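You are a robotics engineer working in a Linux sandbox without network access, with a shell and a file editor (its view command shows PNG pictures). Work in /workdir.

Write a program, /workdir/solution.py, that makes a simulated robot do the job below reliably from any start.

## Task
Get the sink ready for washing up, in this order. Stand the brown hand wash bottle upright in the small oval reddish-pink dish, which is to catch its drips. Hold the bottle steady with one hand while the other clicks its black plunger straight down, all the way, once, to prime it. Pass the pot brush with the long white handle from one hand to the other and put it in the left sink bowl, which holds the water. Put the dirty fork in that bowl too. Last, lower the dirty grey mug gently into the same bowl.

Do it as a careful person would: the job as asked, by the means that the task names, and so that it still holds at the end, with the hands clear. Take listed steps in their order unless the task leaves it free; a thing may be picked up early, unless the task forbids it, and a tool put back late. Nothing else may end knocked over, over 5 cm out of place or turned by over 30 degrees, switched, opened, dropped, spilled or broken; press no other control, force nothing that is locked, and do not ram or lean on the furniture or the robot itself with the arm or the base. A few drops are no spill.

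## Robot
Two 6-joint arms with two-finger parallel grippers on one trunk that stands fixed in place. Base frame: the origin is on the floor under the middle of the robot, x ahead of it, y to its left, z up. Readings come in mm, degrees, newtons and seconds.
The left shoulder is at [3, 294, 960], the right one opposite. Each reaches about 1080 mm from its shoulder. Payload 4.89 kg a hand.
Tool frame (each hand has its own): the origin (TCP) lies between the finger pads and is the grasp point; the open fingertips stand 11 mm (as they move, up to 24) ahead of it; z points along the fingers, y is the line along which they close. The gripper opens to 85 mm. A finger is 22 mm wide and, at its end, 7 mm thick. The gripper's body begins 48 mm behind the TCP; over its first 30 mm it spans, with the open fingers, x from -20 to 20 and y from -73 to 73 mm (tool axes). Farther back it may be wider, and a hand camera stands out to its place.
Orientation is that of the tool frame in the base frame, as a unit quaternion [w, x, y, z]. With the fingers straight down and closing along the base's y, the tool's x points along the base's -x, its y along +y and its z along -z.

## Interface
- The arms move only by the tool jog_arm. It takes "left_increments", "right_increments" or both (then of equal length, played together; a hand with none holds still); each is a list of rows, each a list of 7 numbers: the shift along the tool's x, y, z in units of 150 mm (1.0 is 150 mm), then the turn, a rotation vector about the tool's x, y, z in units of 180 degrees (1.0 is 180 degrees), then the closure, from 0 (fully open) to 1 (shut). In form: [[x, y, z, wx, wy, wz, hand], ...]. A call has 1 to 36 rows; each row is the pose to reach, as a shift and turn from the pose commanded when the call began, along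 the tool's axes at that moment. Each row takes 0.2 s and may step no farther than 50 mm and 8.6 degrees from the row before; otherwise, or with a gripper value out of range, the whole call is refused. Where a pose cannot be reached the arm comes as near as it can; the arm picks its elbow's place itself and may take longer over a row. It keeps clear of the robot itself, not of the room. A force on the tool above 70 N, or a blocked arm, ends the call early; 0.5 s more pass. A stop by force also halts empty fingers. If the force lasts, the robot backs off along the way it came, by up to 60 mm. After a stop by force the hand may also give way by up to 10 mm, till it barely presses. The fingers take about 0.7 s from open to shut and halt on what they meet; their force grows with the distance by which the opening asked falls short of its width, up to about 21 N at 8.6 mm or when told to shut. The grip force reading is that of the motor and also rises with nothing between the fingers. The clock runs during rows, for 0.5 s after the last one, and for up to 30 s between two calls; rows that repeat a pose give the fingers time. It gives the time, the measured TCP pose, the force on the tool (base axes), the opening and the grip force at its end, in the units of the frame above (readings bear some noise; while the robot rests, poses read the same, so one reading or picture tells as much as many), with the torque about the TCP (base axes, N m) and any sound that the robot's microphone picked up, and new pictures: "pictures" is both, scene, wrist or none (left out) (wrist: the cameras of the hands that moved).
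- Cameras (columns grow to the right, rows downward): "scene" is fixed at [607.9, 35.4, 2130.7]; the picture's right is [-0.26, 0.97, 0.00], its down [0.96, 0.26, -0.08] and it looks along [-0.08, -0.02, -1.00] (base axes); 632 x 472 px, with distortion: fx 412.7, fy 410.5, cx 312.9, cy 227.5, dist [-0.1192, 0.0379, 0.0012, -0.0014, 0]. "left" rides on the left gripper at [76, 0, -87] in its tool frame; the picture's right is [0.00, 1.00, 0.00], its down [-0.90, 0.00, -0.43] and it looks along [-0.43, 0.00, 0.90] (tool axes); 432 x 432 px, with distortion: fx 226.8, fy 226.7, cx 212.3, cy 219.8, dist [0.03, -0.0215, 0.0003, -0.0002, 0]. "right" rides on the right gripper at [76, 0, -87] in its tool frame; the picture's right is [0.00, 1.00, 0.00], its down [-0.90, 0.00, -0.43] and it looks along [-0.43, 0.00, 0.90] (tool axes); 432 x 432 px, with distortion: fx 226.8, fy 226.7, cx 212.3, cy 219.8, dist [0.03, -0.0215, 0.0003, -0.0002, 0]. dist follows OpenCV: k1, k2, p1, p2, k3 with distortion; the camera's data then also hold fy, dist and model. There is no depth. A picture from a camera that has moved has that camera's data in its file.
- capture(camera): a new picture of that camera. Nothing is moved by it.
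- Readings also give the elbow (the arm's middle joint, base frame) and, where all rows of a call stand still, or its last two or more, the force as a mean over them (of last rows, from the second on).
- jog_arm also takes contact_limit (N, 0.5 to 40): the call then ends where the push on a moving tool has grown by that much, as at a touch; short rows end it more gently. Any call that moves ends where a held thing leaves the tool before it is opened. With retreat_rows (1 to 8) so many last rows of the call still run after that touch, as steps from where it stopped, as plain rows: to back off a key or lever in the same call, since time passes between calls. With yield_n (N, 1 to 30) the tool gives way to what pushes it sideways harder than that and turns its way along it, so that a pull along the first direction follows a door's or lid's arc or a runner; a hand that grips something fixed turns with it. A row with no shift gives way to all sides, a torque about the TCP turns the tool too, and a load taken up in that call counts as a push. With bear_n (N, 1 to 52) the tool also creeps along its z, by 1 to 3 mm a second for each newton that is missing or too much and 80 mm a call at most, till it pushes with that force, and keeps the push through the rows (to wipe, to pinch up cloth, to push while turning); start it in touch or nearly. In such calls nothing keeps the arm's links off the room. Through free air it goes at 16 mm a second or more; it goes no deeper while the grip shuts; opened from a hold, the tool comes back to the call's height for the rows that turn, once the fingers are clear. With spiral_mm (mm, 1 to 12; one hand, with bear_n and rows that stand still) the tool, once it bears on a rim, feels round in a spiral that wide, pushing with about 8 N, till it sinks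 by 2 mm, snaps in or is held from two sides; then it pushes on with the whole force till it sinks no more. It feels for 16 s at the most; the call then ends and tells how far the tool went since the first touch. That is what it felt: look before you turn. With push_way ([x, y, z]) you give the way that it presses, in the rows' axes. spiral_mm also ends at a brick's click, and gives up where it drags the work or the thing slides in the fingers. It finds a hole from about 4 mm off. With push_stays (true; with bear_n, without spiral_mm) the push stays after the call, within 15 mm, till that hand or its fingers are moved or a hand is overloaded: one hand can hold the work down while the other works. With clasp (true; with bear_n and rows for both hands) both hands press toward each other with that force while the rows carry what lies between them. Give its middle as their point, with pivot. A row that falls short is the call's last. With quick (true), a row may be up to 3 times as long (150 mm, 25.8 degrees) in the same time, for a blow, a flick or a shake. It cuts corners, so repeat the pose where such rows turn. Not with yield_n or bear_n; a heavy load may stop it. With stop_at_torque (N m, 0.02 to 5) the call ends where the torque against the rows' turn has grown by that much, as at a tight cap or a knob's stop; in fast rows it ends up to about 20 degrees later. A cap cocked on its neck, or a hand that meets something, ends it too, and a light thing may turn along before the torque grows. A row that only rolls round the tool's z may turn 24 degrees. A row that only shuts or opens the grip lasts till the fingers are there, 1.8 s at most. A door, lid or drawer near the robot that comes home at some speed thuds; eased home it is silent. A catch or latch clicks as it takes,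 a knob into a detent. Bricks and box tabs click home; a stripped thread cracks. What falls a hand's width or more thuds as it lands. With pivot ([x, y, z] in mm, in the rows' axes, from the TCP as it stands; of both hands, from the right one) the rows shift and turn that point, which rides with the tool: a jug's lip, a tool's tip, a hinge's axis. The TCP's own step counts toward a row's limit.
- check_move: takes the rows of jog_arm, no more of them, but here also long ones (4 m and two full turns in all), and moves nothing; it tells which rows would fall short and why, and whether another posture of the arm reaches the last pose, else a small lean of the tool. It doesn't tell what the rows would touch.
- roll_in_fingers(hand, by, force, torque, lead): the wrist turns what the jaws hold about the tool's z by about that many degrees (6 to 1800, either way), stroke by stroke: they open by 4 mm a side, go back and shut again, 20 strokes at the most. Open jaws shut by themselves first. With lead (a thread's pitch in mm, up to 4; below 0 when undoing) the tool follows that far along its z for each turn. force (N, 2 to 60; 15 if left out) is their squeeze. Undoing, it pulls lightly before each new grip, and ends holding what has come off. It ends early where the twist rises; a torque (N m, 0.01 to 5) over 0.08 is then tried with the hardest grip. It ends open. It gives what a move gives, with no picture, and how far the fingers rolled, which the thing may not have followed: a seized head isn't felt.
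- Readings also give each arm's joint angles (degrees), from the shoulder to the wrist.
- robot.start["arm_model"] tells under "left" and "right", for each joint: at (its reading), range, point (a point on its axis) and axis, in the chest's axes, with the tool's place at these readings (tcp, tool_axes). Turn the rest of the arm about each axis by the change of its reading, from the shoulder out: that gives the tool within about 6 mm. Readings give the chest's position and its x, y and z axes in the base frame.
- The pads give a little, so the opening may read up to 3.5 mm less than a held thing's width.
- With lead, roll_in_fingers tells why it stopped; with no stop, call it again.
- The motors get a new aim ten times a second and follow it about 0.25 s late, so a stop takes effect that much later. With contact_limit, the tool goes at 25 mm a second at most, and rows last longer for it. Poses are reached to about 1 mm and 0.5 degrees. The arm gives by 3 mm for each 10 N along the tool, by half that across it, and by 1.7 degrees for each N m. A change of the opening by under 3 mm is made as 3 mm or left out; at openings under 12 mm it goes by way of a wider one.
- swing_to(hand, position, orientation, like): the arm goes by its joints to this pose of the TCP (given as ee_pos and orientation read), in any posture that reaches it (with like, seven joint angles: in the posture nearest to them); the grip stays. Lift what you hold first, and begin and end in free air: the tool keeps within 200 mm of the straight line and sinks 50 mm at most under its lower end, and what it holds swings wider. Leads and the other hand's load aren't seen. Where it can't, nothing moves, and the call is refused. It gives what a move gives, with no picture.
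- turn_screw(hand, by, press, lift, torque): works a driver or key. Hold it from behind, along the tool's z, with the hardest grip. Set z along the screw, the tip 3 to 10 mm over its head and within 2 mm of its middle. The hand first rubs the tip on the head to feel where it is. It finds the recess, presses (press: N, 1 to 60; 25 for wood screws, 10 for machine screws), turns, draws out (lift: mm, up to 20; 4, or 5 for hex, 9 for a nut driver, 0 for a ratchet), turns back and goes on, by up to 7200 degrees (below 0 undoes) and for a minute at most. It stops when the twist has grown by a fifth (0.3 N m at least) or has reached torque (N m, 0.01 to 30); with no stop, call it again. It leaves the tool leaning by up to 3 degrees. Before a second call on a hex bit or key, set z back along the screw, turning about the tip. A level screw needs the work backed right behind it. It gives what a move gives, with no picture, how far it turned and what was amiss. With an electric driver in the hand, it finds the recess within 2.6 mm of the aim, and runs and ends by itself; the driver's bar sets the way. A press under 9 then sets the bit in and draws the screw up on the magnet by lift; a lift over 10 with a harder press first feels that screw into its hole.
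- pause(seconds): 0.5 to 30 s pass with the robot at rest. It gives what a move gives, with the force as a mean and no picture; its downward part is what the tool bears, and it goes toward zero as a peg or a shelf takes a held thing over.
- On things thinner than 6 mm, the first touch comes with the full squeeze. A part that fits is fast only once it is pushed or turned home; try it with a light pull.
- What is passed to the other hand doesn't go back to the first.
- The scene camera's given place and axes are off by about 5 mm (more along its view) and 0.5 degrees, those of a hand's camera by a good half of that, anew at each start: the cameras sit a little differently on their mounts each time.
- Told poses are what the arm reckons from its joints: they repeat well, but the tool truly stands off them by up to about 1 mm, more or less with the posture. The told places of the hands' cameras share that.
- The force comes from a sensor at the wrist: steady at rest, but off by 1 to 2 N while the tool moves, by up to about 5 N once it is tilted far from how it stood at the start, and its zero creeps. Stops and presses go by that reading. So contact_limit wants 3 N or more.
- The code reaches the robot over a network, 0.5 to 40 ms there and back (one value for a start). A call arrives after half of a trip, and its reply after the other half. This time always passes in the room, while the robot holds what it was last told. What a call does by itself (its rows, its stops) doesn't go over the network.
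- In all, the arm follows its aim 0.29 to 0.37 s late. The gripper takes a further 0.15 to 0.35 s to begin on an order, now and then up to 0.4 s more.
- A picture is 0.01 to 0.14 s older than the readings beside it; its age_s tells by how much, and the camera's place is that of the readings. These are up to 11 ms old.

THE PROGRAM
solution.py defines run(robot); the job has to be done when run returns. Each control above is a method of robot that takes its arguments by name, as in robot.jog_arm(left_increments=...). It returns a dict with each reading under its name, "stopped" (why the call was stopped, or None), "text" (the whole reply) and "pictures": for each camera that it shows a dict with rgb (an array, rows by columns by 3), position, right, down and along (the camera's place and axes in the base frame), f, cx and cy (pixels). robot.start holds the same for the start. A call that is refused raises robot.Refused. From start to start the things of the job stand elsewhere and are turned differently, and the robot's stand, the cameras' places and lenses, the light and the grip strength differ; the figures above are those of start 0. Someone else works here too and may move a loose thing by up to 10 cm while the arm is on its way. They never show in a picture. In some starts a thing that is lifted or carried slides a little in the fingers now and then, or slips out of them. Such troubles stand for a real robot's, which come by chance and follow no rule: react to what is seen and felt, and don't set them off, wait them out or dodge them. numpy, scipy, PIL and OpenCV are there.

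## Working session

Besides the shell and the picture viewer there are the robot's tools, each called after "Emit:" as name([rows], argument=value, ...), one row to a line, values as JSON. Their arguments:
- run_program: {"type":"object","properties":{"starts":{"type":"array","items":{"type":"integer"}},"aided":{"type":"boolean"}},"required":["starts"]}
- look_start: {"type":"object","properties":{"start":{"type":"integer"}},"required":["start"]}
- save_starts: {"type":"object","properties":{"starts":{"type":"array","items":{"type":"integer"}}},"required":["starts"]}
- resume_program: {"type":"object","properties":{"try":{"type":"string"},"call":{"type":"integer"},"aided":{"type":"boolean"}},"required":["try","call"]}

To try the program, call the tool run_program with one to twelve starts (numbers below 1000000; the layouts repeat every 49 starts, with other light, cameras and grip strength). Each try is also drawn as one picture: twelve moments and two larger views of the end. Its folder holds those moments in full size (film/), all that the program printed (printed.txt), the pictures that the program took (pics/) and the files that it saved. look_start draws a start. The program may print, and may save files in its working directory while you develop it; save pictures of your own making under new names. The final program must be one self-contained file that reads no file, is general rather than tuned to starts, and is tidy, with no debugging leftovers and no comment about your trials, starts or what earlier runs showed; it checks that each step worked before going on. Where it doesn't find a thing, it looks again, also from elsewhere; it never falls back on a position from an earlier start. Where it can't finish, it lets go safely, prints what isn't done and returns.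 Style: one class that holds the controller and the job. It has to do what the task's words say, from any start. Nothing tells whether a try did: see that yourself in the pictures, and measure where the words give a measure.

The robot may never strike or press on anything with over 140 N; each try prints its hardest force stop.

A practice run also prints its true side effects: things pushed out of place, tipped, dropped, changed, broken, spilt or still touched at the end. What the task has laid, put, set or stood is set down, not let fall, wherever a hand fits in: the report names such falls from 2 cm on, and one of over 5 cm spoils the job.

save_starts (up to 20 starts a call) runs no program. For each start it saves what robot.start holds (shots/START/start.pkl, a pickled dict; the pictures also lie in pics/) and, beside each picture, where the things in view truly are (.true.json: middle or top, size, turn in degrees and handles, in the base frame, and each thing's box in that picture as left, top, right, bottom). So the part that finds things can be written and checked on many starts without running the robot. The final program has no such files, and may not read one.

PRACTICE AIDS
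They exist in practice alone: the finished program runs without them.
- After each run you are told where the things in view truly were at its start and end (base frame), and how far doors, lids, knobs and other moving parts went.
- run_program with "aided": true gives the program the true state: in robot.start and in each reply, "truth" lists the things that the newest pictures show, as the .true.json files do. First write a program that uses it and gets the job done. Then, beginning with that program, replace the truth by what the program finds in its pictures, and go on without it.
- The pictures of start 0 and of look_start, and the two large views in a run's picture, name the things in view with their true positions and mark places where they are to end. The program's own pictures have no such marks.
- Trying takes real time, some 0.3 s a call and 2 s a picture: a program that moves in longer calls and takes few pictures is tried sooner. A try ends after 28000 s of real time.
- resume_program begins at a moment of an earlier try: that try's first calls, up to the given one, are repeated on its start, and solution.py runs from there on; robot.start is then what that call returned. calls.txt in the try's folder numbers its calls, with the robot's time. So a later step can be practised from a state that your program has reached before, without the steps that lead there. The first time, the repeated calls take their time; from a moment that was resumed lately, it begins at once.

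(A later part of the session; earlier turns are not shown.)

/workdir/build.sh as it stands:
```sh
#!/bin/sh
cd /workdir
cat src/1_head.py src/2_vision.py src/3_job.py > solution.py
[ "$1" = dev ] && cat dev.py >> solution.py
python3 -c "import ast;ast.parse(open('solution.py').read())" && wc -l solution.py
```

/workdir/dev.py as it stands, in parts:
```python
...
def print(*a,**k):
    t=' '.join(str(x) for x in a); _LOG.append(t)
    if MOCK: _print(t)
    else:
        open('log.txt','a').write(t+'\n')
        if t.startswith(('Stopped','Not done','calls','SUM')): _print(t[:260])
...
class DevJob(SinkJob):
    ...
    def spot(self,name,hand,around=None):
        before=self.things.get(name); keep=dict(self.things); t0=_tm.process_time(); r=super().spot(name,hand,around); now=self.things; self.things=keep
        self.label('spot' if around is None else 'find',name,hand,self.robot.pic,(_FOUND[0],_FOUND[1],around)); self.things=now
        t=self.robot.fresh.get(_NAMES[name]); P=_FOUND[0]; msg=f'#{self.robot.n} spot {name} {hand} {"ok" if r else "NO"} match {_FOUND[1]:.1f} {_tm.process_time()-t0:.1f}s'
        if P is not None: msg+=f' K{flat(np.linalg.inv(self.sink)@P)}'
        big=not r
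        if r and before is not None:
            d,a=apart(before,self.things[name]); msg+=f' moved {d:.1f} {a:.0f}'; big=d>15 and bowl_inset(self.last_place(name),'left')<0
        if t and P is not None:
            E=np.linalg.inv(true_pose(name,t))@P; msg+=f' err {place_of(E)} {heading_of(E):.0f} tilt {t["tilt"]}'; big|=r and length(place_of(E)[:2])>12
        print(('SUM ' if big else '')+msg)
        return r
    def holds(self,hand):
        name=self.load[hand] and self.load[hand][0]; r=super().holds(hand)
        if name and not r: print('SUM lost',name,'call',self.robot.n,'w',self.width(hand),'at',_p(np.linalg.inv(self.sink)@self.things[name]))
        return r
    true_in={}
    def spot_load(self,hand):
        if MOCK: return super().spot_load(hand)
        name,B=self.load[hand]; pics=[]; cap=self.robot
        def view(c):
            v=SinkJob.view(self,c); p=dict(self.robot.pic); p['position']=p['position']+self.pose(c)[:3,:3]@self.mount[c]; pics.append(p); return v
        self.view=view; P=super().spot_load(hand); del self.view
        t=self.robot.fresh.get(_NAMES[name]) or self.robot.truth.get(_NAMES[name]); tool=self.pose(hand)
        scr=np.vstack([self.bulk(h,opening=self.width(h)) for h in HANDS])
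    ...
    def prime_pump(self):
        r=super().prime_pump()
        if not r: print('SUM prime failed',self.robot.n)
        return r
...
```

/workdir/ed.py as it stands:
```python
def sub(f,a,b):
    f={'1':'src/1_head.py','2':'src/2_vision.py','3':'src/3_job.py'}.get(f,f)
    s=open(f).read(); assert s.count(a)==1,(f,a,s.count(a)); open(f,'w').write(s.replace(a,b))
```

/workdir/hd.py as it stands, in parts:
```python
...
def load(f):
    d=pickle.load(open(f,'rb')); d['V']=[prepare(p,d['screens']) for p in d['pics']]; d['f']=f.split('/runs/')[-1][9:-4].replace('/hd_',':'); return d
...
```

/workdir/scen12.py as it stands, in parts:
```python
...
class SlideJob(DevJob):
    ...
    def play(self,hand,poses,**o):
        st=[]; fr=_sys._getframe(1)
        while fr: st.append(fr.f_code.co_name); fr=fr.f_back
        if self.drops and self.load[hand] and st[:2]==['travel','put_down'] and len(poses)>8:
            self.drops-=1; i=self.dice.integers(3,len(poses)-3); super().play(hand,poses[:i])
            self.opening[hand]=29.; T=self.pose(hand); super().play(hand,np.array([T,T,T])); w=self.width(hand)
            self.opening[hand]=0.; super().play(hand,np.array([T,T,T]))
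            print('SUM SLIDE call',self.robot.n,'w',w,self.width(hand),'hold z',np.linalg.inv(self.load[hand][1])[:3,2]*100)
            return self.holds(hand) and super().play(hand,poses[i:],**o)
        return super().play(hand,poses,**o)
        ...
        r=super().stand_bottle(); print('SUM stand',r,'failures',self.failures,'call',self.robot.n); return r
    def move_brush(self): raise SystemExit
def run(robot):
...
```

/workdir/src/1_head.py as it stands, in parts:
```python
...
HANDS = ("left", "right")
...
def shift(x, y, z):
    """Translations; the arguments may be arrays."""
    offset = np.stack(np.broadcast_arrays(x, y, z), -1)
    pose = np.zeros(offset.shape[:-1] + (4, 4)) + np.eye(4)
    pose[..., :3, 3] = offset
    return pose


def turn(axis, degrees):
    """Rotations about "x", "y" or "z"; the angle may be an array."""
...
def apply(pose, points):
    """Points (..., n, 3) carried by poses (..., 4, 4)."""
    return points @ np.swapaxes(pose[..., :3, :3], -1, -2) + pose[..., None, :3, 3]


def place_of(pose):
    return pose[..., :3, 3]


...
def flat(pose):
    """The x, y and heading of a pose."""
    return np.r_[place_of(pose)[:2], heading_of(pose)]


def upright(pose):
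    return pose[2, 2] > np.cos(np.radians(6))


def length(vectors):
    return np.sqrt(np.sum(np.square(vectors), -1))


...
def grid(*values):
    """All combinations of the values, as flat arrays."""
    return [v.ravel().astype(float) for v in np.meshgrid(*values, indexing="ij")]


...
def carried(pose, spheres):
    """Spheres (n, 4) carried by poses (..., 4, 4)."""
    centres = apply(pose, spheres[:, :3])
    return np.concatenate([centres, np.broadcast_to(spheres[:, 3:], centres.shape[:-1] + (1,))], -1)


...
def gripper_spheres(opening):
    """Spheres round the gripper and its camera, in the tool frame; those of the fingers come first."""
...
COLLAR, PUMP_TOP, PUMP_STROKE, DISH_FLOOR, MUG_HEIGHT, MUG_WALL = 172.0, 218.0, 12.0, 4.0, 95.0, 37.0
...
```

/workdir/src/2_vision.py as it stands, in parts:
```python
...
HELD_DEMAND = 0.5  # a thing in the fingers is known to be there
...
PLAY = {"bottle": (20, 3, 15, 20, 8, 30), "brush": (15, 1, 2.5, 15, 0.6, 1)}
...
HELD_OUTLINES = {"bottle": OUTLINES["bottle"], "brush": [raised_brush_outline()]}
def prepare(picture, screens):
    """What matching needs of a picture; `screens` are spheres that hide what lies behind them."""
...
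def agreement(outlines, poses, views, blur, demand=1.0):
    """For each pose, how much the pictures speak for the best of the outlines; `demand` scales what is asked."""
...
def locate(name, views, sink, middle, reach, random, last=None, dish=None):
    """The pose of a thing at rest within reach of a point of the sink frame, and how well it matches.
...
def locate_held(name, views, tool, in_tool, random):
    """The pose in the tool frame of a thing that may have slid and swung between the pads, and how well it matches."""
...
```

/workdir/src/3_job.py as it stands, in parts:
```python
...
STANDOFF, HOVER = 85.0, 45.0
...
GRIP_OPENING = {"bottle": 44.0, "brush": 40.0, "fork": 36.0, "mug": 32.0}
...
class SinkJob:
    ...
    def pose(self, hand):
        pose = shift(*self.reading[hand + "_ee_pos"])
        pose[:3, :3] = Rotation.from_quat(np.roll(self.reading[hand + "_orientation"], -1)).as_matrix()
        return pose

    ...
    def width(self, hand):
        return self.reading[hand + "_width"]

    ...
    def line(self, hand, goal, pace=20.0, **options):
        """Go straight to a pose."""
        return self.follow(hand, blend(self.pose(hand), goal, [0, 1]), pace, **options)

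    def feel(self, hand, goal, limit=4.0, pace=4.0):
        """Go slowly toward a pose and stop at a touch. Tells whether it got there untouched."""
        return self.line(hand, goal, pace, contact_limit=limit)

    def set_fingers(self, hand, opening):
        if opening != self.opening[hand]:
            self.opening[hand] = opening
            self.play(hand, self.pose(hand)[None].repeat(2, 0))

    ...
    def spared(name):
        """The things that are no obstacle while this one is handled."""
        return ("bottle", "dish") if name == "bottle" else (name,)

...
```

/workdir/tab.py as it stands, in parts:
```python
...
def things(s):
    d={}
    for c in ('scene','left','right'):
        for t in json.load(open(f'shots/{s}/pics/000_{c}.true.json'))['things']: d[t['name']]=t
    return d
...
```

```bash
cd /workdir && cp -r src src_ctx14a && cat > e23.py <<'E'
from ed import sub
sub('3','''        """If the bottle has slid in the fingers, loosen them and bring them down, so that its nozzle cannot catch."""
        slid = place_of(self.pose(hand) - self.things["bottle"])[2] - COLLAR
        tools = shift(0, 0, -slid * np.array([1.0, 0.6, 0.3])) @ self.pose(hand)
        strain = sum(self.strain(hand, tools @ shift(0, 0, -back), GRIP_OPENING["bottle"], None, self.spared("bottle"))
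                     for back in (0, STANDOFF))
        if slid > 5 and np.isfinite(strain).any():
            self.set_fingers(hand, 33.0)
            self.feel(hand, tools[np.argmax(np.isfinite(strain))], limit=7)
''','''        """If the bottle has slid in the fingers, loosen them and bring them down, so that its nozzle cannot catch.

        After a long slide a finger may be wedged between nozzle and collar; it comes free as the hand turns level.
        """
        tool, opening = self.pose(hand), GRIP_OPENING["bottle"]
        slid, dip = place_of(tool - self.things["bottle"])[2] - COLLAR, np.degrees(np.arctan(tool[2, 2] / tool[2, 0]))
        share, depth = grid((1.0, 0.7, 0.0) if slid > 20 else 0.0, slid * np.array([1.0, 0.6, 0.3]))
        level = tool @ turn("y", -dip * share)
        low = shift(0, 0, -depth) @ level
        able = np.isfinite(sum(self.strain(hand, low @ shift(0, 0, -back), opening, None, self.spared("bottle"))
                               for back in (0, STANDOFF)))
        if slid > 5 and able.any():
            self.set_fingers(hand, 33.0)
            self.line(hand, shift(0, 0, -3) @ tool, 2)
            self.line(hand, shift(0, 0, -5) @ level[np.argmax(able)], 2)
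            self.set_fingers(hand, opening)
            self.feel(hand, low[np.argmax(able)], limit=7)
''')
E
python3 e23.py && cat > hq.py <<'E'
# evaluate locate_held on the bottle's hd files
import sys,pickle,glob,time,numpy as np
src=open('src/1_head.py').read()+open('src/2_vision.py').read()
exec(src)
from multiprocessing import Pool
def one(f):
    d=pickle.load(open(f,'rb'))
    if d['name']!='bottle' or not d['t'] or not d.get('pump') or 'axis' not in d['pump']: return None
    views=[prepare(p,d['screens']) for p in d['pics']]; t0=time.process_time()
    B,m=locate_held('bottle',views,d['tool'],d['believed'],np.random.default_rng(0)); P=d['tool']@B
    a=-np.array(d['pump']['axis'],float); a/=length(a)
    c=apply(P,np.array([[0,0,93.5]]))[0]; ang=np.degrees(np.arccos(min(1,a@P[:3,2]))); foot=place_of(P)-(np.array(d['t']['centre'])-93.5*a)
    ask=np.degrees(np.arcsin(a@d['tool'][:3,1]))
    return f,m,ang,length(foot),ask,np.degrees(B[1,2]),place_of(np.linalg.inv(B))[2]-172,d['width'],time.process_time()-t0
if __name__=='__main__':
    fs=sorted(sum((glob.glob(a) for a in sys.argv[1:]),[]))
    R=[r for r in Pool(8).map(one,fs) if r]
    for r in R:
        if r[2]>3.5 or r[3]>9 or abs(r[4])>3: print('%s m %.1f ang %.1f foot %.1f true askew %.1f seen %.1f slid %.0f w %.1f %.1fs'%r)
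    A=np.array([r[1:] for r in R]); print(len(R),'median',np.median(A,0).round(1),'bad',np.sum((A[:,1]>5)|(A[:,2]>12)))
E
nproc; python3 hq.py 'runs/07[345]_*/hd_*.pkl'
```

```text
2
runs/073_start7/hd_181.pkl m 15.3 ang 2.1 foot 10.0 true askew 0.2 seen 0.3 slid 2 w 26.4 0.3s
runs/073_start7/hd_186.pkl m 13.5 ang 2.5 foot 9.6 true askew 0.3 seen -0.1 slid 2 w 26.4 0.3s
runs/074_start11/hd_041.pkl m 19.1 ang 3.9 foot 12.6 true askew -4.4 seen -1.4 slid 27 w 23.9 0.3s
runs/074_start11/hd_045.pkl m 20.3 ang 4.3 foot 13.7 true askew -4.4 seen -0.7 slid 28 w 23.9 0.3s
runs/074_start11/hd_050.pkl m 18.3 ang 3.7 foot 11.5 true askew -4.4 seen -1.3 slid 28 w 23.9 0.3s
runs/074_start12/hd_051.pkl m 24.9 ang 2.2 foot 6.1 true askew -3.1 seen -1.5 slid 28 w 24.0 0.3s
runs/074_start12/hd_056.pkl m 23.9 ang 1.5 foot 4.6 true askew -3.1 seen -1.9 slid 28 w 24.0 0.3s
runs/074_start9/hd_041.pkl m 16.6 ang 5.8 foot 17.5 true askew 7.3 seen 1.6 slid 30 w 24.4 0.3s
runs/074_start9/hd_045.pkl m 18.4 ang 5.7 foot 16.0 true askew 7.3 seen 1.8 slid 30 w 24.4 0.3s
runs/074_start9/hd_051.pkl m 16.4 ang 5.5 foot 16.0 true askew 7.3 seen 2.0 slid 30 w 24.4 0.3s
runs/075_start11/hd_051.pkl m 21.9 ang 2.9 foot 9.7 true askew -0.2 seen 0.0 slid 28 w 23.9 0.3s
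runs/075_start11/hd_056.pkl m 19.5 ang 5.0 foot 15.3 true askew -0.1 seen 0.3 slid 28 w 23.9 0.3s
runs/075_start15/hd_044.pkl m 24.9 ang 3.3 foot 10.1 true askew -1.4 seen -0.7 slid 26 w 25.6 0.3s
runs/075_start20/hd_036.pkl m 19.2 ang 3.4 foot 10.2 true askew -6.0 seen -2.7 slid 30 w 24.0 0.3s
runs/075_start20/hd_040.pkl m 19.7 ang 4.0 foot 12.2 true askew -5.7 seen -1.7 slid 29 w 24.0 0.3s
runs/075_start20/hd_045.pkl m 16.8 ang 4.2 foot 12.3 true askew -5.9 seen -1.8 slid 29 w 24.0 0.3s
runs/075_start21/hd_037.pkl m 13.1 ang 15.9 foot 53.7 true askew -14.9 seen -0.5 slid 35 w 24.8 0.3s
runs/075_start21/hd_041.pkl m 14.1 ang 16.0 foot 53.2 true askew -15.1 seen -1.2 slid 34 w 24.8 0.3s
runs/075_start21/hd_046.pkl m 14.9 ang 15.8 foot 52.6 true askew -14.6 seen -0.7 slid 34 w 24.8 0.3s
81 median [22.1  1.1  3.9 -0.  -0.   2.3 26.   0.3] bad 11
```

```bash
cd /workdir && cat > e24.py <<'E'
from ed import sub
sub('2','''        askew = np.degrees(held[:, 1, 2]) * (name == "bottle")  # the pads keep its collar square between them
        match = agreement(HELD_OUTLINES[name], tool @ held, views, blur, HELD_DEMAND)
        return match - length(states / PLAY[name]) - (askew / 1.5) ** 2

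    states = grid(np.arange(-40, 41, 5), 0, np.arange(-15, 16, 5), np.arange(-48, 49, 4), (-3, 0, 3), 0)
''','''        value = agreement(HELD_OUTLINES[name], tool @ held, views, blur, HELD_DEMAND) - length(states / PLAY[name])
        if name == "bottle":  # the pads keep it square between them for as long as they lie on its collar
            slid = place_of(np.linalg.inv(held))[:, 2] - COLLAR
            value -= (np.degrees(held[:, 1, 2]) / np.interp(slid, (20, 27), (1.5, 12))) ** 2
        return value

    leans = np.arange(-16, 17, 4) if name == "bottle" else (-3, 0, 3)
    states = grid(np.arange(-40, 41, 5), 0, np.arange(-15, 16, 5), np.arange(-48, 49, 4), leans, 0)
''')
E
python3 e24.py && python3 hq.py 'runs/07[345]_*/hd_*.pkl' 'runs/0[4-6]*/hd_*.pkl' 'runs/07[012]*/hd_*.pkl'; sed -n 245,300p src/2_vision.py
```

```text
runs/070_start120/hd_032.pkl m 9.8 ang 9.6 foot 30.1 true askew -0.7 seen 0.1 slid 12 w 25.9 0.7s
runs/070_start159/hd_037.pkl m 9.1 ang 5.2 foot 13.5 true askew 0.3 seen 0.2 slid -1 w 25.9 0.6s
runs/070_start166/hd_031.pkl m 12.6 ang 2.5 foot 9.2 true askew 0.1 seen 0.2 slid -2 w 26.5 0.7s
runs/074_start11/hd_041.pkl m 22.3 ang 2.0 foot 6.4 true askew -4.4 seen -4.9 slid 26 w 23.9 0.6s
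runs/074_start11/hd_045.pkl m 22.4 ang 2.6 foot 6.6 true askew -4.4 seen -4.9 slid 28 w 23.9 0.7s
runs/074_start11/hd_050.pkl m 21.8 ang 1.7 foot 4.6 true askew -4.4 seen -4.4 slid 27 w 23.9 0.6s
runs/074_start12/hd_051.pkl m 25.9 ang 1.6 foot 4.4 true askew -3.1 seen -2.2 slid 28 w 24.0 0.7s
runs/074_start12/hd_056.pkl m 27.4 ang 0.4 foot 2.3 true askew -3.1 seen -3.5 slid 28 w 24.0 0.7s
runs/074_start9/hd_041.pkl m 25.0 ang 0.6 foot 2.4 true askew 7.3 seen 6.7 slid 30 w 24.4 0.6s
runs/074_start9/hd_045.pkl m 28.0 ang 0.5 foot 2.3 true askew 7.3 seen 7.0 slid 31 w 24.4 0.7s
runs/074_start9/hd_051.pkl m 26.7 ang 0.3 foot 3.0 true askew 7.3 seen 7.3 slid 31 w 24.4 0.7s
runs/075_start11/hd_051.pkl m 21.5 ang 3.3 foot 10.5 true askew -0.2 seen 0.2 slid 28 w 23.9 0.6s
runs/075_start11/hd_056.pkl m 19.8 ang 3.8 foot 10.8 true askew -0.1 seen 0.8 slid 28 w 23.9 0.6s
runs/075_start20/hd_036.pkl m 25.8 ang 0.4 foot 1.7 true askew -6.0 seen -5.7 slid 30 w 24.0 0.7s
runs/075_start20/hd_040.pkl m 26.7 ang 0.9 foot 2.8 true askew -5.7 seen -4.8 slid 29 w 24.0 0.6s
runs/075_start20/hd_045.pkl m 23.7 ang 0.8 foot 2.2 true askew -5.9 seen -5.2 slid 29 w 24.0 0.7s
runs/075_start21/hd_037.pkl m 35.5 ang 0.3 foot 2.3 true askew -14.9 seen -14.8 slid 36 w 24.8 0.6s
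runs/075_start21/hd_041.pkl m 35.0 ang 0.6 foot 3.0 true askew -15.1 seen -14.6 slid 36 w 24.8 0.6s
runs/075_start21/hd_046.pkl m 33.1 ang 1.1 foot 4.5 true askew -14.6 seen -15.0 slid 35 w 24.8 0.6s
193 median [23.6  0.7  3.  -0.  -0.   2.2 26.2  0.7] bad 2
        cues = sum(cues_at(outline, poses[part], view, blur) for view in views)
        cues[..., 4] *= demand[part, None]
        return cues.reshape(len(part), -1) @ outline["cues"].ravel() / 100

    demand = np.broadcast_to(demand, len(poses))
    parts = np.array_split(np.arange(len(poses)), len(poses) // 400 + 1)
    return np.concatenate([np.max([total(outline, part) for outline in outlines], 0) for part in parts])


def climb(score, states, spread, blur, random, samples=80):
    """The best state near any of the given ones and its score, by sampling ever closer in ever sharper pictures."""
    covariance = np.tile(np.diag(np.square(spread)), (len(states), 1, 1))
    for blur in np.geomspace(blur, 0.8, 12):
        root = np.swapaxes(np.linalg.cholesky(covariance), 1, 2)
        steps = random.normal(size=(len(states), samples, len(spread))) @ root
        values = score((states[:, None] + steps).reshape(-1, len(spread)), blur).reshape(len(states), samples)
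        best = np.argsort(-values, 1)[:, :samples // 6]
        elite = np.take_along_axis(steps, best[..., None], 1)
        states = states + elite.mean(1)
        covariance = 0.35 * covariance + 0.65 * np.swapaxes(elite, 1, 2) @ elite / elite.shape[1]
        kept = np.argsort(-np.take_along_axis(values, best, 1).mean(1))[:max(len(states) * 3 // 4, 3)]
        states, covariance = states[kept], covariance[kept]
    values = score(states, blur)
    return states[np.argmax(values)], values.max()


def search(score, states, spacing, blur, random):
    """The best state and its score, climbed to from the highest peaks of a grid of states."""
    values, peaks = score(states, blur), []
    states = states[np.argsort(-values)[:3000]]
    while len(states) and len(peaks) < 24:
        peaks.append(states[0])
        states = states[np.any(np.abs(states - states[0]) > 2.5 * np.array(spacing), 1)]
    return climb(score, np.array(peaks), 0.8 * np.array(spacing), blur, random)


def surface_height(x, y):
    """The height of the bare counter, sink deck or bowl floor; NaN where nothing can lie."""
    points = np.stack([x, y, np.full_like(x, DECK + 8)], -1)
    height = np.where(basin_inset(points) > 0, BOWL_FLOOR, top_height(x, y))
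    return np.where((x > COUNTER_EDGE - 10) & (box_distance(points, FURNITURE) > 0), height, np.nan)


def lying(name, states, dish=None):
    """Poses in the sink frame of a thing at rest at (x, y, yaw); the bottle may stand in a dish at (x, y)."""
    x, y, yaw = states.T
    z = surface_height(x, y)
    if name == "brush":
        z = np.where(bowl_inset(states, "left") > 0, WATER, z + 14)
    if name == "bottle":
        z = np.where(z > WATER, z, np.nan)  # in a bowl it counts as fallen
    if name == "bottle" and dish is not None:
        z = z + DISH_FLOOR * (length(states[:, :2] - dish[:2]) < 30)
    return shift(x, y, np.nan_to_num(z, nan=-1e5)) @ turn("z", yaw)
```

```bash
cd /workdir; python3 - <<'E'
from ed import sub
sub('scen12.py',"return self.holds(hand) and super().play(hand,poses[i:],**o)","return self.width(hand)>1 and super().play(hand,poses[i:],**o)")
sub('scen12.py',"""    def move_brush(self): raise SystemExit""","""    def prime_pump(self): raise SystemExit""")
sub('dev.py',"print(('SUM ' if big else '')+msg)","self.told+=big; print(('SUM ' if big and self.told<5 else '')+msg)")
sub('dev.py',"    true_in={}","    true_in={}; told=0")
E
./build.sh dev && cat scen12.py >> solution.py
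```

```text
1723 solution.py
```

Emit:
run_program(starts=[9,20,21,22,23,24,25,26], aided=true)

```text
start 9: the program ran to its end; ended at 117 s after 56 calls; force stops 0; side effects: none; picture: runs/078_start9/film.png
truly, at the start (base frame, mm): hand wash bottle middle [871.0, 37.0, 1007.0], turned 44.0 degrees; trinket dish middle [328.0, 208.0, 919.0], turned -2.0 degrees; black hand wash pump middle [873.0, 35.0, 1122.0], slid to -0.0 (shut 0.0, open 12.0); pot brush middle [589.0, -622.0, 770.0], turned 12.0 degrees; left sink bowl top [588.0, -145.0, 751.0], turned -90.0 degrees; dirty fork middle [288.0, -483.0, 921.0], turned 74.0 degrees; dirty mug middle [317.0, 502.0, 957.0], turned 30.0 degrees
truly, at the end (base frame, mm): hand wash bottle middle [327.0, 206.0, 1007.0], turned 56.0 degrees; trinket dish middle [328.0, 208.0, 919.0], turned -2.0 degrees; black hand wash pump middle [329.0, 205.0, 1122.0], slid to -0.0 (shut 0.0, open 12.0); pot brush middle [589.0, -622.0, 770.0], turned 12.0 degrees; left sink bowl top [588.0, -145.0, 751.0], turned -90.0 degrees; dirty fork middle [288.0, -483.0, 921.0], turned 74.0 degrees; dirty mug middle [317.0, 502.0, 957.0], turned 30.0 degrees; pull-down spray head middle [630.0, -503.0, 1108.0], slid to -0.0 (shut 0.0, open 60.0); cutlery holder middle [664.0, 155.0, 995.0], turned -90.0 degrees; tap spout middle [746.0, -398.0, 1314.0], turned to 0.0 degrees (shut 0.0, open -75.0)
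truly, parts that move: black hand wash pump slides from 0 (shut) to 12 (open) mm: -0 at the start, -0 to -0 on the way, -0 at the end; pull-down spray head slides from 0 (shut) to 60 (open) mm: -0 at the start, -0 to -0 on the way, -0 at the end; tap spout turns from 0 (shut) to -75 (open) degrees: 0 at the start, 0 to 0 on the way, 0 at the end; utensil drawer slides from 0 (shut) to 400 (open) mm: 0 at the start, 0 to 0 on the way, 0 at the end; grey hand soap pump slides from 0 (shut) to 12 (open) mm: -0 at the start, -0 to -0 on the way, -0 at the end
SUM SLIDE call 32 w 29.6 24.4 hold z [ 93.  -11.7 -34.8]
SUM duck slid 31 went 30
SUM stand True failures 0 call 56

start 20: the program ran to its end; ended at 110 s after 56 calls; force stops 0; side effects: none; picture: runs/078_start20/film.png
truly, at the start (base frame, mm): hand wash bottle middle [845.0, 99.0, 1007.0], turned -156.0 degrees; trinket dish middle [347.0, 310.0, 919.0], turned -55.0 degrees; black hand wash pump middle [844.0, 101.0, 1122.0], slid to -0.0 (shut 0.0, open 12.0); pot brush middle [589.0, -572.0, 770.0], turned 12.0 degrees; left sink bowl top [588.0, -95.0, 751.0], turned -90.0 degrees; dirty fork middle [307.0, -414.0, 921.0], turned -75.0 degrees; dirty mug middle [327.0, 493.0, 957.0], turned -150.0 degrees; cutlery holder middle [664.0, 205.0, 995.0], turned -90.0 degrees; tap spout middle [746.0, -348.0, 1314.0], turned to 0.0 degrees (shut 0.0, open -75.0)
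truly, at the end (base frame, mm): hand wash bottle middle [347.0, 309.0, 1007.0], turned -95.0 degrees; trinket dish middle [347.0, 310.0, 919.0], turned -55.0 degrees; black hand wash pump middle [344.0, 310.0, 1122.0], slid to -0.0 (shut 0.0, open 12.0); pot brush middle [589.0, -572.0, 770.0], turned 12.0 degrees; left sink bowl top [588.0, -95.0, 751.0], turned -90.0 degrees; dirty fork middle [307.0, -414.0, 921.0], turned -75.0 degrees; dirty mug middle [327.0, 493.0, 957.0], turned -150.0 degrees; pull-down spray head middle [630.0, -453.0, 1108.0], slid to -0.0 (shut 0.0, open 60.0); cutlery holder middle [664.0, 205.0, 995.0], turned -90.0 degrees; tap spout middle [746.0, -348.0, 1314.0], turned to 0.0 degrees (shut 0.0, open -75.0); dish rack middle [655.0, 326.0, 1012.0], turned -90.0 degrees
truly, parts that move: black hand wash pump slides from 0 (shut) to 12 (open) mm: -0 at the start, -0 to -0 on the way, -0 at the end; tap spout turns from 0 (shut) to -75 (open) degrees: 0 at the start, 0 to 0 on the way, 0 at the end; pull-down spray head slides from 0 (shut) to 60 (open) mm: -0 at the start, -0 to -0 on the way, -0 at the end; utensil drawer slides from 0 (shut) to 400 (open) mm: 0 at the start, 0 to 0 on the way, 0 at the end; grey hand soap pump slides from 0 (shut) to 12 (open) mm: -0 at the start, -0 to -0 on the way, -0 at the end
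SUM SLIDE call 32 w 29.6 24.0 hold z [-90.6 -24.6 -34.4]
SUM duck slid 30 went 38
SUM stand True failures 0 call 56

start 21: the program ran to its end; ended at 123 s after 57 calls; force stops 0; side effects: none; picture: runs/078_start21/film.png
truly, at the start (base frame, mm): hand wash bottle middle [858.0, 133.0, 1007.0], turned 174.0 degrees; trinket dish middle [311.0, 365.0, 919.0], turned -176.0 degrees; black hand wash pump middle [858.0, 135.0, 1122.0], slid to -0.0 (shut 0.0, open 12.0); pot brush middle [589.0, -522.0, 770.0], turned 12.0 degrees; left sink bowl top [588.0, -45.0, 751.0], turned -90.0 degrees; dirty fork middle [284.0, -205.0, 921.0], turned -78.0 degrees; dirty mug middle [324.0, 640.0, 957.0], turned 146.0 degrees; cutlery holder middle [664.0, 255.0, 995.0], turned -90.0 degrees; baking pan middle [772.0, 345.0, 1120.0], turned -90.0 degrees; tap spout middle [746.0, -298.0, 1314.0], turned to 0.0 degrees (shut 0.0, open -75.0); dish rack middle [655.0, 376.0, 1012.0], turned -90.0 degrees
truly, at the end (base frame, mm): hand wash bottle middle [313.0, 361.0, 1007.0], turned -150.0 degrees; trinket dish middle [311.0, 365.0, 919.0], turned -176.0 degrees; black hand wash pump middle [312.0, 364.0, 1122.0], slid to -0.0 (shut 0.0, open 12.0); pot brush middle [589.0, -522.0, 770.0], turned 12.0 degrees; left sink bowl top [588.0, -45.0, 751.0], turned -90.0 degrees; dirty fork middle [284.0, -205.0, 921.0], turned -78.0 degrees; dirty mug middle [324.0, 640.0, 957.0], turned 146.0 degrees; pull-down spray head middle [630.0, -403.0, 1108.0], slid to -0.0 (shut 0.0, open 60.0); cutlery holder middle [664.0, 255.0, 995.0], turned -90.0 degrees; dish rack middle [655.0, 376.0, 1012.0], turned -90.0 degrees
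truly, parts that move: black hand wash pump slides from 0 (shut) to 12 (open) mm: -0 at the start, -0 to -0 on the way, -0 at the end; tap spout turns from 0 (shut) to -75 (open) degrees: 0 at the start, 0 to 0 on the way, 0 at the end; pull-down spray head slides from 0 (shut) to 60 (open) mm: -0 at the start, -0 to -0 on the way, -0 at the end; grey hand soap pump slides from 0 (shut) to 12 (open) mm: -0 at the start, -0 to -0 on the way, -0 at the end
SUM SLIDE call 32 w 29.2 24.8 hold z [-74.9 -56.5 -34.6]
SUM duck slid 37 went 37
SUM stand True failures 0 call 57

start 22: the program ran to its end; ended at 141 s after 70 calls; force stops 0; side effects: none; picture: runs/078_start22/film.png
truly, at the start (base frame, mm): hand wash bottle middle [901.0, 83.0, 1007.0], turned 161.0 degrees; trinket dish middle [374.0, 193.0, 919.0], turned -58.0 degrees; black hand wash pump middle [902.0, 85.0, 1122.0], slid to -0.0 (shut 0.0, open 12.0); pot brush middle [639.0, -572.0, 770.0], turned 12.0 degrees; left sink bowl top [638.0, -95.0, 751.0], turned -90.0 degrees; dirty fork middle [345.0, -486.0, 921.0], turned -112.0 degrees; dirty mug middle [365.0, 597.0, 957.0], turned 10.0 degrees
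truly, at the end (base frame, mm): hand wash bottle middle [377.0, 198.0, 1007.0], turned -77.0 degrees; trinket dish middle [374.0, 193.0, 919.0], turned -58.0 degrees; black hand wash pump middle [375.0, 197.0, 1122.0], slid to -0.0 (shut 0.0, open 12.0); pot brush middle [639.0, -572.0, 770.0], turned 12.0 degrees; left sink bowl top [638.0, -95.0, 751.0], turned -90.0 degrees; dirty fork middle [345.0, -486.0, 921.0], turned -112.0 degrees; dirty mug middle [365.0, 597.0, 957.0], turned 10.0 degrees; vinegar jug cap middle [526.0, -919.0, 1219.0], turned -89.0 degrees; big plastic cup middle [376.0, -928.0, 1052.0], turned -45.0 degrees; big plastic cup middle [376.0, -928.0, 1032.0], turned -113.0 degrees; dish rack middle [705.0, 326.0, 1012.0], turned -90.0 degrees; cutlery holder middle [714.0, 205.0, 995.0], turned -90.0 degrees; big plastic cup middle [376.0, -928.0, 1012.0], turned -90.0 degrees; cleaning vinegar jug middle [522.0, -941.0, 1067.0], turned -89.0 degrees; dish rack drip tray middle [705.0, 326.0, 918.0], turned -90.0 degrees; pull-down spray head middle [680.0, -453.0, 1108.0], slid to -0.0 (shut 0.0, open 60.0)
truly, parts that move: black hand wash pump slides from 0 (shut) to 12 (open) mm: -0 at the start, -0 to -0 on the way, -0 at the end; pull-down spray head slides from 0 (shut) to 60 (open) mm: -0 at the start, -0 to -0 on the way, -0 at the end; utensil drawer slides from 0 (shut) to 400 (open) mm: 0 at the start, 0 to 0 on the way, 0 at the end; grey hand soap pump slides from 0 (shut) to 12 (open) mm: -0 at the start, -0 to -0 on the way, -0 at the end; tap spout turns from 0 (shut) to -75 (open) degrees: 0 at the start, 0 to 0 on the way, 0 at the end
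SUM SLIDE call 32 w 29.3 24.4 hold z [-69.8 -68.6 -20.8]
SUM again   berth bottle right K[-264.  293.  914.] yaw -8 tilt 0 cost 7.4 sep -43 armgap 82 q[  33.   30.   69.   58.   29. -146.]
SUM duck slid 35 went 10
SUM stand True failures 0 call 70

start 23: the program ran to its end; ended at 185 s after 79 calls; force stops 0; side effects: none; picture: runs/078_start23/film.png
truly, at the start (base frame, mm): hand wash bottle middle [861.0, 17.0, 1007.0], turned -99.0 degrees; trinket dish middle [340.0, 218.0, 919.0], turned 96.0 degrees; black hand wash pump middle [859.0, 17.0, 1122.0], slid to -0.0 (shut 0.0, open 12.0); pot brush middle [589.0, -622.0, 770.0], turned 12.0 degrees; left sink bowl top [588.0, -145.0, 751.0], turned -90.0 degrees; dirty fork middle [301.0, -474.0, 921.0], turned 84.0 degrees; dirty mug middle [317.0, 524.0, 957.0], turned 138.0 degrees; cutlery holder middle [664.0, 155.0, 995.0], turned -90.0 degrees
truly, at the end (base frame, mm): hand wash bottle middle [337.0, 219.0, 1007.0], turned 61.0 degrees; trinket dish middle [340.0, 218.0, 919.0], turned 96.0 degrees; black hand wash pump middle [339.0, 218.0, 1122.0], slid to -0.0 (shut 0.0, open 12.0); pot brush middle [589.0, -622.0, 770.0], turned 12.0 degrees; left sink bowl top [588.0, -145.0, 751.0], turned -90.0 degrees; dirty fork middle [301.0, -474.0, 921.0], turned 84.0 degrees; dirty mug middle [317.0, 524.0, 957.0], turned 138.0 degrees; pull-down spray head middle [630.0, -503.0, 1108.0], slid to -0.0 (shut 0.0, open 60.0); cutlery holder middle [664.0, 156.0, 995.0], turned -90.0 degrees; dish rack middle [655.0, 276.0, 1012.0], turned -90.0 degrees; tap spout middle [746.0, -398.0, 1314.0], turned to 0.0 degrees (shut 0.0, open -75.0); baking pan middle [772.0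, 245.0, 1120.0], turned -90.0 degrees; dish rack drip tray middle [655.0, 276.0, 918.0], turned -90.0 degrees
truly, parts that move: black hand wash pump slides from 0 (shut) to 12 (open) mm: -0 at the start, -0 to -0 on the way, -0 at the end; pull-down spray head slides from 0 (shut) to 60 (open) mm: -0 at the start, -0 to -0 on the way, -0 at the end; tap spout turns from 0 (shut) to -75 (open) degrees: 0 at the start, 0 to 0 on the way, 0 at the end; utensil drawer slides from 0 (shut) to 400 (open) mm: 0 at the start, 0 to 0 on the way, 0 at the end; grey hand soap pump slides from 0 (shut) to 12 (open) mm: -0 at the start, -0 to -0 on the way, -0 at the end; tap lever turns from 0 (shut) to 40 (open) degrees: 0 at the start, 0 to 0 on the way, 0 at the end; tap heat collar turns from 0 (shut) to 60 (open) degrees: 0 at the start, 0 to 0 on the way, 0 at the end
SUM SLIDE call 32 w 29.6 0.0 hold z [-74.6 -57.1 -34.2]
SUM lost bottle call 32 w 0.0 at [163.7 137.8 911.6] yaw 155 tilt 0
SUM stand False failures 0 call 32
SUM #38 spot bottle right NO match 0.7 2.0s K[264.7 -54.6 156. ] err [ 141.4 -120.1  171. ] 139 tilt 62
SUM #41 spot bottle left ok match 0.7 1.8s K[300.1  49.7 145. ] moved 239.1 92 err [206.4 -31.2 171. ] 128 tilt 62
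SUM #45 spot bottle right ok match 2.0 0.4s K[ 5.7 24.4 85.2] moved 5.2 2 err [    -82.1      32.8 -100742. ] 68 tilt 62
SUM #49 spot bottle right ok match 2.0 0.4s K[ 8.  21.9 86.5] moved 4.2 2 err [    -80.7      29.6 -100742. ] 69 tilt 62
SUM again   berth bottle right K[-247.  362.  914.] yaw 45 tilt 0 cost 8.4 sep -43 armgap 42 q[ 56.  18. 115. 199.  93.   1.]
SUM duck slid 1 went 0
SUM stand True failures 1 call 79

start 24: the program ran to its end; ended at 122 s after 56 calls; force stops 0; side effects: none; picture: runs/078_start24/film.png
truly, at the start (base frame, mm): hand wash bottle middle [911.0, 69.0, 1007.0], turned -23.0 degrees; trinket dish middle [397.0, 299.0, 919.0], turned 31.0 degrees; black hand wash pump middle [910.0, 66.0, 1122.0], slid to -0.0 (shut 0.0, open 12.0); pot brush middle [639.0, -572.0, 770.0], turned 12.0 degrees; left sink bowl top [638.0, -95.0, 751.0], turned -90.0 degrees; dirty fork middle [350.0, -350.0, 921.0], turned -90.0 degrees; dirty mug middle [389.0, 475.0, 957.0], turned -162.0 degrees
truly, at the end (base frame, mm): hand wash bottle middle [403.0, 301.0, 1007.0], turned 15.0 degrees; trinket dish middle [397.0, 299.0, 919.0], turned 31.0 degrees; black hand wash pump middle [404.0, 299.0, 1122.0], slid to -0.0 (shut 0.0, open 12.0); pot brush middle [639.0, -572.0, 770.0], turned 12.0 degrees; left sink bowl top [638.0, -95.0, 751.0], turned -90.0 degrees; dirty fork middle [350.0, -350.0, 921.0], turned -90.0 degrees; dirty mug middle [389.0, 475.0, 957.0], turned -162.0 degrees; vinegar jug cap middle [526.0, -919.0, 1219.0], turned -89.0 degrees; big plastic cup middle [376.0, -928.0, 1052.0], turned -45.0 degrees; big plastic cup middle [376.0, -928.0, 1032.0], turned -113.0 degrees; big plastic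 cup middle [376.0, -928.0, 1012.0], turned -90.0 degrees; cleaning vinegar jug middle [522.0, -941.0, 1067.0], turned -89.0 degrees; dish rack middle [705.0, 326.0, 1012.0], turned -90.0 degrees; pull-down spray head middle [680.0, -453.0, 1108.0], slid to -0.0 (shut 0.0, open 60.0); dish rack drip tray middle [705.0, 326.0, 918.0], turned -90.0 degrees
truly, parts that move: black hand wash pump slides from 0 (shut) to 12 (open) mm: -0 at the start, -0 to -0 on the way, -0 at the end; pull-down spray head slides from 0 (shut) to 60 (open) mm: -0 at the start, -0 to -0 on the way, -0 at the end; utensil drawer slides from 0 (shut) to 400 (open) mm: 0 at the start, 0 to 0 on the way, 0 at the end; grey hand soap pump slides from 0 (shut) to 12 (open) mm: -0 at the start, -0 to -0 on the way, -0 at the end; tap spout turns from 0 (shut) to -75 (open) degrees: 0 at the start, 0 to 0 on the way, 0 at the end
SUM SLIDE call 32 w 29.2 26.0 hold z [ 74.4 -57.4 -34.2]
SUM duck slid 24 went 24
SUM stand True failures 0 call 56

start 25: the program ran to its end; ended at 120 s after 56 calls; force stops 0; side effects: none; picture: runs/078_start25/film.png
truly, at the start (base frame, mm): hand wash bottle middle [954.0, 159.0, 1007.0], turned 14.0 degrees; trinket dish middle [427.0, 320.0, 919.0], turned -112.0 degrees; black hand wash pump middle [955.0, 156.0, 1122.0], slid to -0.0 (shut 0.0, open 12.0); pot brush middle [689.0, -522.0, 770.0], turned 12.0 degrees; left sink bowl top [688.0, -45.0, 751.0], turned -90.0 degrees; dirty fork middle [415.0, -229.0, 921.0], turned -85.0 degrees; dirty mug middle [437.0, 525.0, 957.0], turned -100.0 degrees
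truly, at the end (base frame, mm): hand wash bottle middle [430.0, 321.0, 1007.0], turned 84.0 degrees; trinket dish middle [427.0, 320.0, 919.0], turned -112.0 degrees; black hand wash pump middle [433.0, 320.0, 1122.0], slid to -0.0 (shut 0.0, open 12.0); pot brush middle [689.0, -522.0, 770.0], turned 12.0 degrees; left sink bowl top [688.0, -45.0, 751.0], turned -90.0 degrees; dirty fork middle [415.0, -229.0, 921.0], turned -85.0 degrees; dirty mug middle [437.0, 525.0, 957.0], turned -100.0 degrees; big plastic cup middle [426.0, -878.0, 1052.0], turned -45.0 degrees; big plastic cup middle [426.0, -878.0, 1032.0], turned -113.0 degrees; big plastic cup middle [426.0, -878.0, 1012.0], turned -90.0 degrees; cleaning vinegar jug middle [572.0, -891.0, 1067.0], turned -89.0 degrees
truly, parts that move: black hand wash pump slides from 0 (shut) to 12 (open) mm: -0 at the start, -0 to -0 on the way, -0 at the end; utensil drawer slides from 0 (shut) to 400 (open) mm: 0 at the start, 0 to 0 on the way, 0 at the end; grey hand soap pump slides from 0 (shut) to 12 (open) mm: -0 at the start, -0 to -0 on the way, -0 at the end; tap spout turns from 0 (shut) to -75 (open) degrees: 0 at the start, 0 to 0 on the way, 0 at the end; pull-down spray head slides from 0 (shut) to 60 (open) mm: -0 at the start, -0 to -0 on the way, -0 at the end
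SUM SLIDE call 32 w 29.6 25.5 hold z [ 81.6  46.9 -33.8]
SUM duck slid 28 went 29
SUM stand True failures 0 call 56

start 26: the program ran to its end; ended at 121 s after 57 calls; force stops 0; side effects: none; picture: runs/078_start26/film.png
truly, at the start (base frame, mm): hand wash bottle middle [945.0, 96.0, 1007.0], turned 5.0 degrees; trinket dish middle [437.0, 273.0, 919.0], turned 39.0 degrees; black hand wash pump middle [945.0, 93.0, 1122.0], slid to -0.0 (shut 0.0, open 12.0); pot brush middle [689.0, -572.0, 770.0], turned 12.0 degrees; left sink bowl top [688.0, -95.0, 751.0], turned -90.0 degrees; dirty fork middle [394.0, -493.0, 921.0], turned 106.0 degrees; dirty mug middle [478.0, 653.0, 957.0], turned 28.0 degrees
truly, at the end (base frame, mm): hand wash bottle middle [439.0, 273.0, 1007.0], turned 46.0 degrees; trinket dish middle [437.0, 273.0, 919.0], turned 38.0 degrees; black hand wash pump middle [440.0, 271.0, 1122.0], slid to -0.0 (shut 0.0, open 12.0); pot brush middle [689.0, -572.0, 770.0], turned 12.0 degrees; left sink bowl top [688.0, -95.0, 751.0], turned -90.0 degrees; dirty fork middle [394.0, -493.0, 921.0], turned 106.0 degrees; dirty mug middle [478.0, 653.0, 957.0], turned 28.0 degrees; vinegar jug cap middle [576.0, -919.0, 1219.0], turned -89.0 degrees; big plastic cup middle [426.0, -928.0, 1052.0], turned -45.0 degrees; big plastic cup middle [426.0, -928.0, 1032.0], turned -113.0 degrees; big plastic cup middle [426.0, -928.0, 1012.0], turned -90.0 degrees; cleaning vinegar jug middle [572.0, -941.0, 1067.0], turned -89.0 degrees
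truly, parts that move: black hand wash pump slides from 0 (shut) to 12 (open) mm: -0 at the start, -0 to -0 on the way, -0 at the end; utensil drawer slides from 0 (shut) to 400 (open) mm: 0 at the start, 0 to 0 on the way, 0 at the end; grey hand soap pump slides from 0 (shut) to 12 (open) mm: -0 at the start, -0 to -0 on the way, -0 at the end; pull-down spray head slides from 0 (shut) to 60 (open) mm: -0 at the start, -0 to -0 on the way, -0 at the end; tap spout turns from 0 (shut) to -75 (open) degrees: 0 at the start, 0 to 0 on the way, 0 at the end; tap lever turns from 0 (shut) to 40 (open) degrees: 0 at the start, 0 to 0 on the way, 0 at the end; tap heat collar turns from 0 (shut) to 60 (open) degrees: 0 at the start, 0 to 0 on the way, 0 at the end
SUM SLIDE call 32 w 29.2 25.2 hold z [ 81.1  47.2 -34.5]
SUM duck slid 26 went 31
SUM stand True failures 0 call 57
```

```bash
cd /workdir; for s in 22 20; do echo == $s; grep -E -A8 "sits" runs/078_start$s/log.txt | head -9 | cut -c1-170; done
cat > cs.py <<'E'
# close-range spots of the standing bottle: match and error by camera pose
import sys,pickle,glob,time,numpy as np
exec(open('src/1_head.py').read()+open('src/2_vision.py').read())
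from multiprocessing import Pool
def one(f):
    d=pickle.load(open(f,'rb')); t=d['truth'].get('hand wash bottle'); dish=d['all'].get('trinket dish')
    if not t or t['tilt']>3 or 'bottle' not in d['things'] or not upright(d['things']['bottle']): return None
    h=d['cam']; T=d['tools'][h]; c=np.array(t['centre'])
    dist=length(place_of(T)-(c+[0,0,78]))
    if dist>110: return None
    pic=dict(d['pic']); pic['position']=np.array(pic['position'])+T[:3,:3]@d['mount'][h]
    scr=np.vstack([carried(d['tools'][k],gripper_spheres(d['width'][k])) for k in HANDS])
    S=d['sink']; last=flat(np.linalg.inv(S)@d['things']['bottle']); D=flat(np.linalg.inv(S)@d['things']['dish']) if 'dish' in d['things'] else None
    P,m=locate('bottle',[prepare(pic,scr)],S,last,120,np.random.default_rng(0),last,D)
    ind=dish is not None and length(c[:2]-dish['centre'][:2])<25
    return f,ind,T[2,0]>0,np.degrees(np.arcsin(-T[2,2])),dist,m,length(place_of(P)[:2]-c[:2])
if __name__=='__main__':
    fs=sorted(sum((glob.glob(a) for a in sys.argv[1:]),[]))
    R=[r for r in Pool(2).map(one,fs) if r]; pickle.dump(R,open('v/cs.pkl','wb'))
    A=np.array([r[1:] for r in R],float)
    for ind in (0,1):
      for up in (0,1):
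        for lo,hi in ((0,8),(8,16),(16,25)):
          for d0,d1 in ((0,25),(25,70),(70,110)):
            k=(A[:,0]==ind)&(A[:,1]==up)&(A[:,2]>=lo)&(A[:,2]<hi)&(A[:,3]>=d0)&(A[:,3]<d1)
            if k.any(): print(f'dish {ind} cam_above {up} dip {lo}-{hi} dist {d0}-{d1} n {k.sum():3d} match min {A[k,4].min():.1f} med {np.median(A[k,4]):.1f} err med {np.median(A[k,5]):.1f} max {A[k,5].max():.1f} n>9 {np.sum(A[k,5]>9)}')
E
ls runs/0[5-7]*/lab_*_spot_bottle_* runs/0[5-7]*/lab_*_fall_bottle_* | wc -l; time python3 cs.py 'runs/04[1-9]*/lab_*_spot_bottle_*' 'runs/0[5-7]*/lab_*_spot_bottle_*' 'runs/074*/lab_*_fall_bottle_*'
```

```text
== 22
   sits True [-0.4  0.1  2.6] tilt 0.0
#61 t122.9 R play<play<set_fingers<duck n2  p[ 379.2  197.6 1119.2] F[-3.3  0.9  2.1] M[-0.11, -0.45, -0.01] w33.2 g0.1  
#62 t124.1 R play<play<follow<line n3  p[ 379.3  197.5 1116.2] F[-2.4  1.6  2.3] M[-0.16, -0.42, 0.12] w33.2 g0.0  
#63 t125.3 R play<play<follow<line n3  p[ 379.1  197.5 1114.4] F[-2.4  0.9  2.2] M[-0.11, -0.4, 0.04] w33.2 g0.0  
#64 t126.7 R play<play<set_fingers<duck n2  p[ 379.1  197.5 1114.4] F[-2.6  0.9  1.8] M[-0.09, -0.36, 0.03] w44.0 g0.0  
#65 t127.9 R play<play<follow<line n3 {'contact_limit': 7} p[ 378.3  198.  1108.7] F[-2.6  1.4  2. ] M[-0.13, -0.39, 0.09] w44.0 g0.0  
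SUM duck slid 35 went 10
#66 t130.3 R play<play<follow<line n9  p[ 448.8  164.  1142.1] F[-2.9  1.5  2.2] M[-0.16, -0.42, 0.08] w44.0 g0.0  
#67 t137.4 R play<play<travel<park n31  p[ 329.9 -640.1 1275.6] F[-0.7  0.1 -0.6] M[0.0, -0.08, 0.01] w44.0 g0.2  
== 20
   sits True [-2.1  0.1  2.5] tilt 0.5
#47 t89.3 R play<play<set_fingers<duck n2  p[ 348.4  306.3 1115. ] F[-2.5  2.3  1.1] M[-0.01, -0.01, -0.28] w32.8 g0.0  
#48 t90.5 R play<play<follow<line n3  p[ 348.1  306.1 1114.8] F[-2.4  2.3  7.3] M[-0.06, 0.09, -0.29] w32.8 g0.1  
   off by 3.0 mm 0.2 deg q [ 42.5  30.8  93.2 178.4  31.1 -37.4] want [ 42.5  30.9  93.2 178.2  31.2 -37.8]
#49 t92.3 R play<play<follow<line n4  p[ 348.1  306.1 1114. ] F[-2.8  2.9 17.9] M[0.04, 0.29, -0.27] w33.2 g0.0  
   off by 4.2 mm 0.6 deg q [ 42.4  31.   93.  178.3  30.6 -37.7] want [ 42.5  31.1  93.3 178.5  31.2 -37.8]
#50 t94.6 R play<play<set_fingers<duck n2  p[ 348.1  306.  1113.9] F[-2.5  1.4 -0.2] M[-0.05, -0.04, -0.27] w44.0 g0.1  
#51 t97.0 R play<play<follow<line n9 {'contact_limit': 7} p[ 349.4  306.6 1076.7] F[-2.7  1.6 -0.2] M[-0.11, -0.05, -0.25] w44.0 g0.0  
   off by 7.9 mm 1.0 deg q [ 42.6  33.3  94.8 181.3  32.  -39. ] want [ 42.5  33.1  94.5 181.6  31.2 -37.8]
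541
dish 0 cam_above 0 dip 8-16 dist 0-25 n   6 match min 9.3 med 9.7 err med 2.7 max 4.4 n>9 0
dish 0 cam_above 0 dip 8-16 dist 25-70 n   6 match min 10.9 med 12.4 err med 3.0 max 6.0 n>9 0
dish 0 cam_above 0 dip 8-16 dist 70-110 n   6 match min 12.5 med 14.2 err med 2.1 max 7.9 n>9 0
dish 0 cam_above 0 dip 16-25 dist 0-25 n  62 match min 7.0 med 9.9 err med 1.4 max 4.2 n>9 0
dish 0 cam_above 0 dip 16-25 dist 25-70 n  62 match min 7.7 med 11.7 err med 1.6 max 4.7 n>9 0
dish 0 cam_above 0 dip 16-25 dist 70-110 n  62 match min 9.7 med 11.9 err med 3.5 max 12.3 n>9 5
dish 0 cam_above 1 dip 16-25 dist 0-25 n   6 match min 6.2 med 7.6 err med 0.5 max 3.5 n>9 0
dish 0 cam_above 1 dip 16-25 dist 25-70 n   6 match min 7.2 med 9.0 err med 0.8 max 2.6 n>9 0
dish 0 cam_above 1 dip 16-25 dist 70-110 n   6 match min 6.8 med 9.0 err med 0.8 max 2.9 n>9 0
dish 1 cam_above 0 dip 0-8 dist 0-25 n   2 match min 8.3 med 8.4 err med 1.0 max 1.2 n>9 0
dish 1 cam_above 0 dip 0-8 dist 25-70 n   2 match min 9.3 med 9.4 err med 2.3 max 3.6 n>9 0
dish 1 cam_above 0 dip 0-8 dist 70-110 n   2 match min 10.9 med 11.0 err med 2.0 max 3.3 n>9 0
dish 1 cam_above 0 dip 8-16 dist 0-25 n   1 match min 11.3 med 11.3 err med 4.3 max 4.3 n>9 0
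dish 1 cam_above 0 dip 8-16 dist 25-70 n   1 match min 12.7 med 12.7 err med 1.9 max 1.9 n>9 0
dish 1 cam_above 0 dip 8-16 dist 70-110 n   1 match min 12.9 med 12.9 err med 3.7 max 3.7 n>9 0
dish 1 cam_above 0 dip 16-25 dist 0-25 n  12 match min 11.4 med 13.0 err med 1.1 max 3.3 n>9 0
dish 1 cam_above 0 dip 16-25 dist 25-70 n  12 match min 11.3 med 15.1 err med 1.4 max 2.9 n>9 0
dish 1 cam_above 0 dip 16-25 dist 70-110 n  14 match min 9.5 med 14.3 err med 1.6 max 20.7 n>9 2
dish 1 cam_above 1 dip 8-16 dist 0-25 n   3 match min 5.1 med 6.9 err med 2.3 max 2.8 n>9 0
dish 1 cam_above 1 dip 8-16 dist 25-70 n   3 match min 8.5 med 10.2 err med 1.5 max 1.7 n>9 0
dish 1 cam_above 1 dip 8-16 dist 70-110 n   3 match min 10.7 med 14.7 err med 0.8 max 1.3 n>9 0
dish 1 cam_above 1 dip 16-25 dist 0-25 n  14 match min 0.6 med 3.8 err med 3.3 max 59.0 n>9 6
dish 1 cam_above 1 dip 16-25 dist 25-70 n  17 match min 1.4 med 5.8 err med 2.1 max 36.9 n>9 3
dish 1 cam_above 1 dip 16-25 dist 70-110 n  17 match min 5.0 med 8.6 err med 2.0 max 2.8 n>9 0
real	0m59.953s
user	1m52.252s
sys	0m4.011s
```

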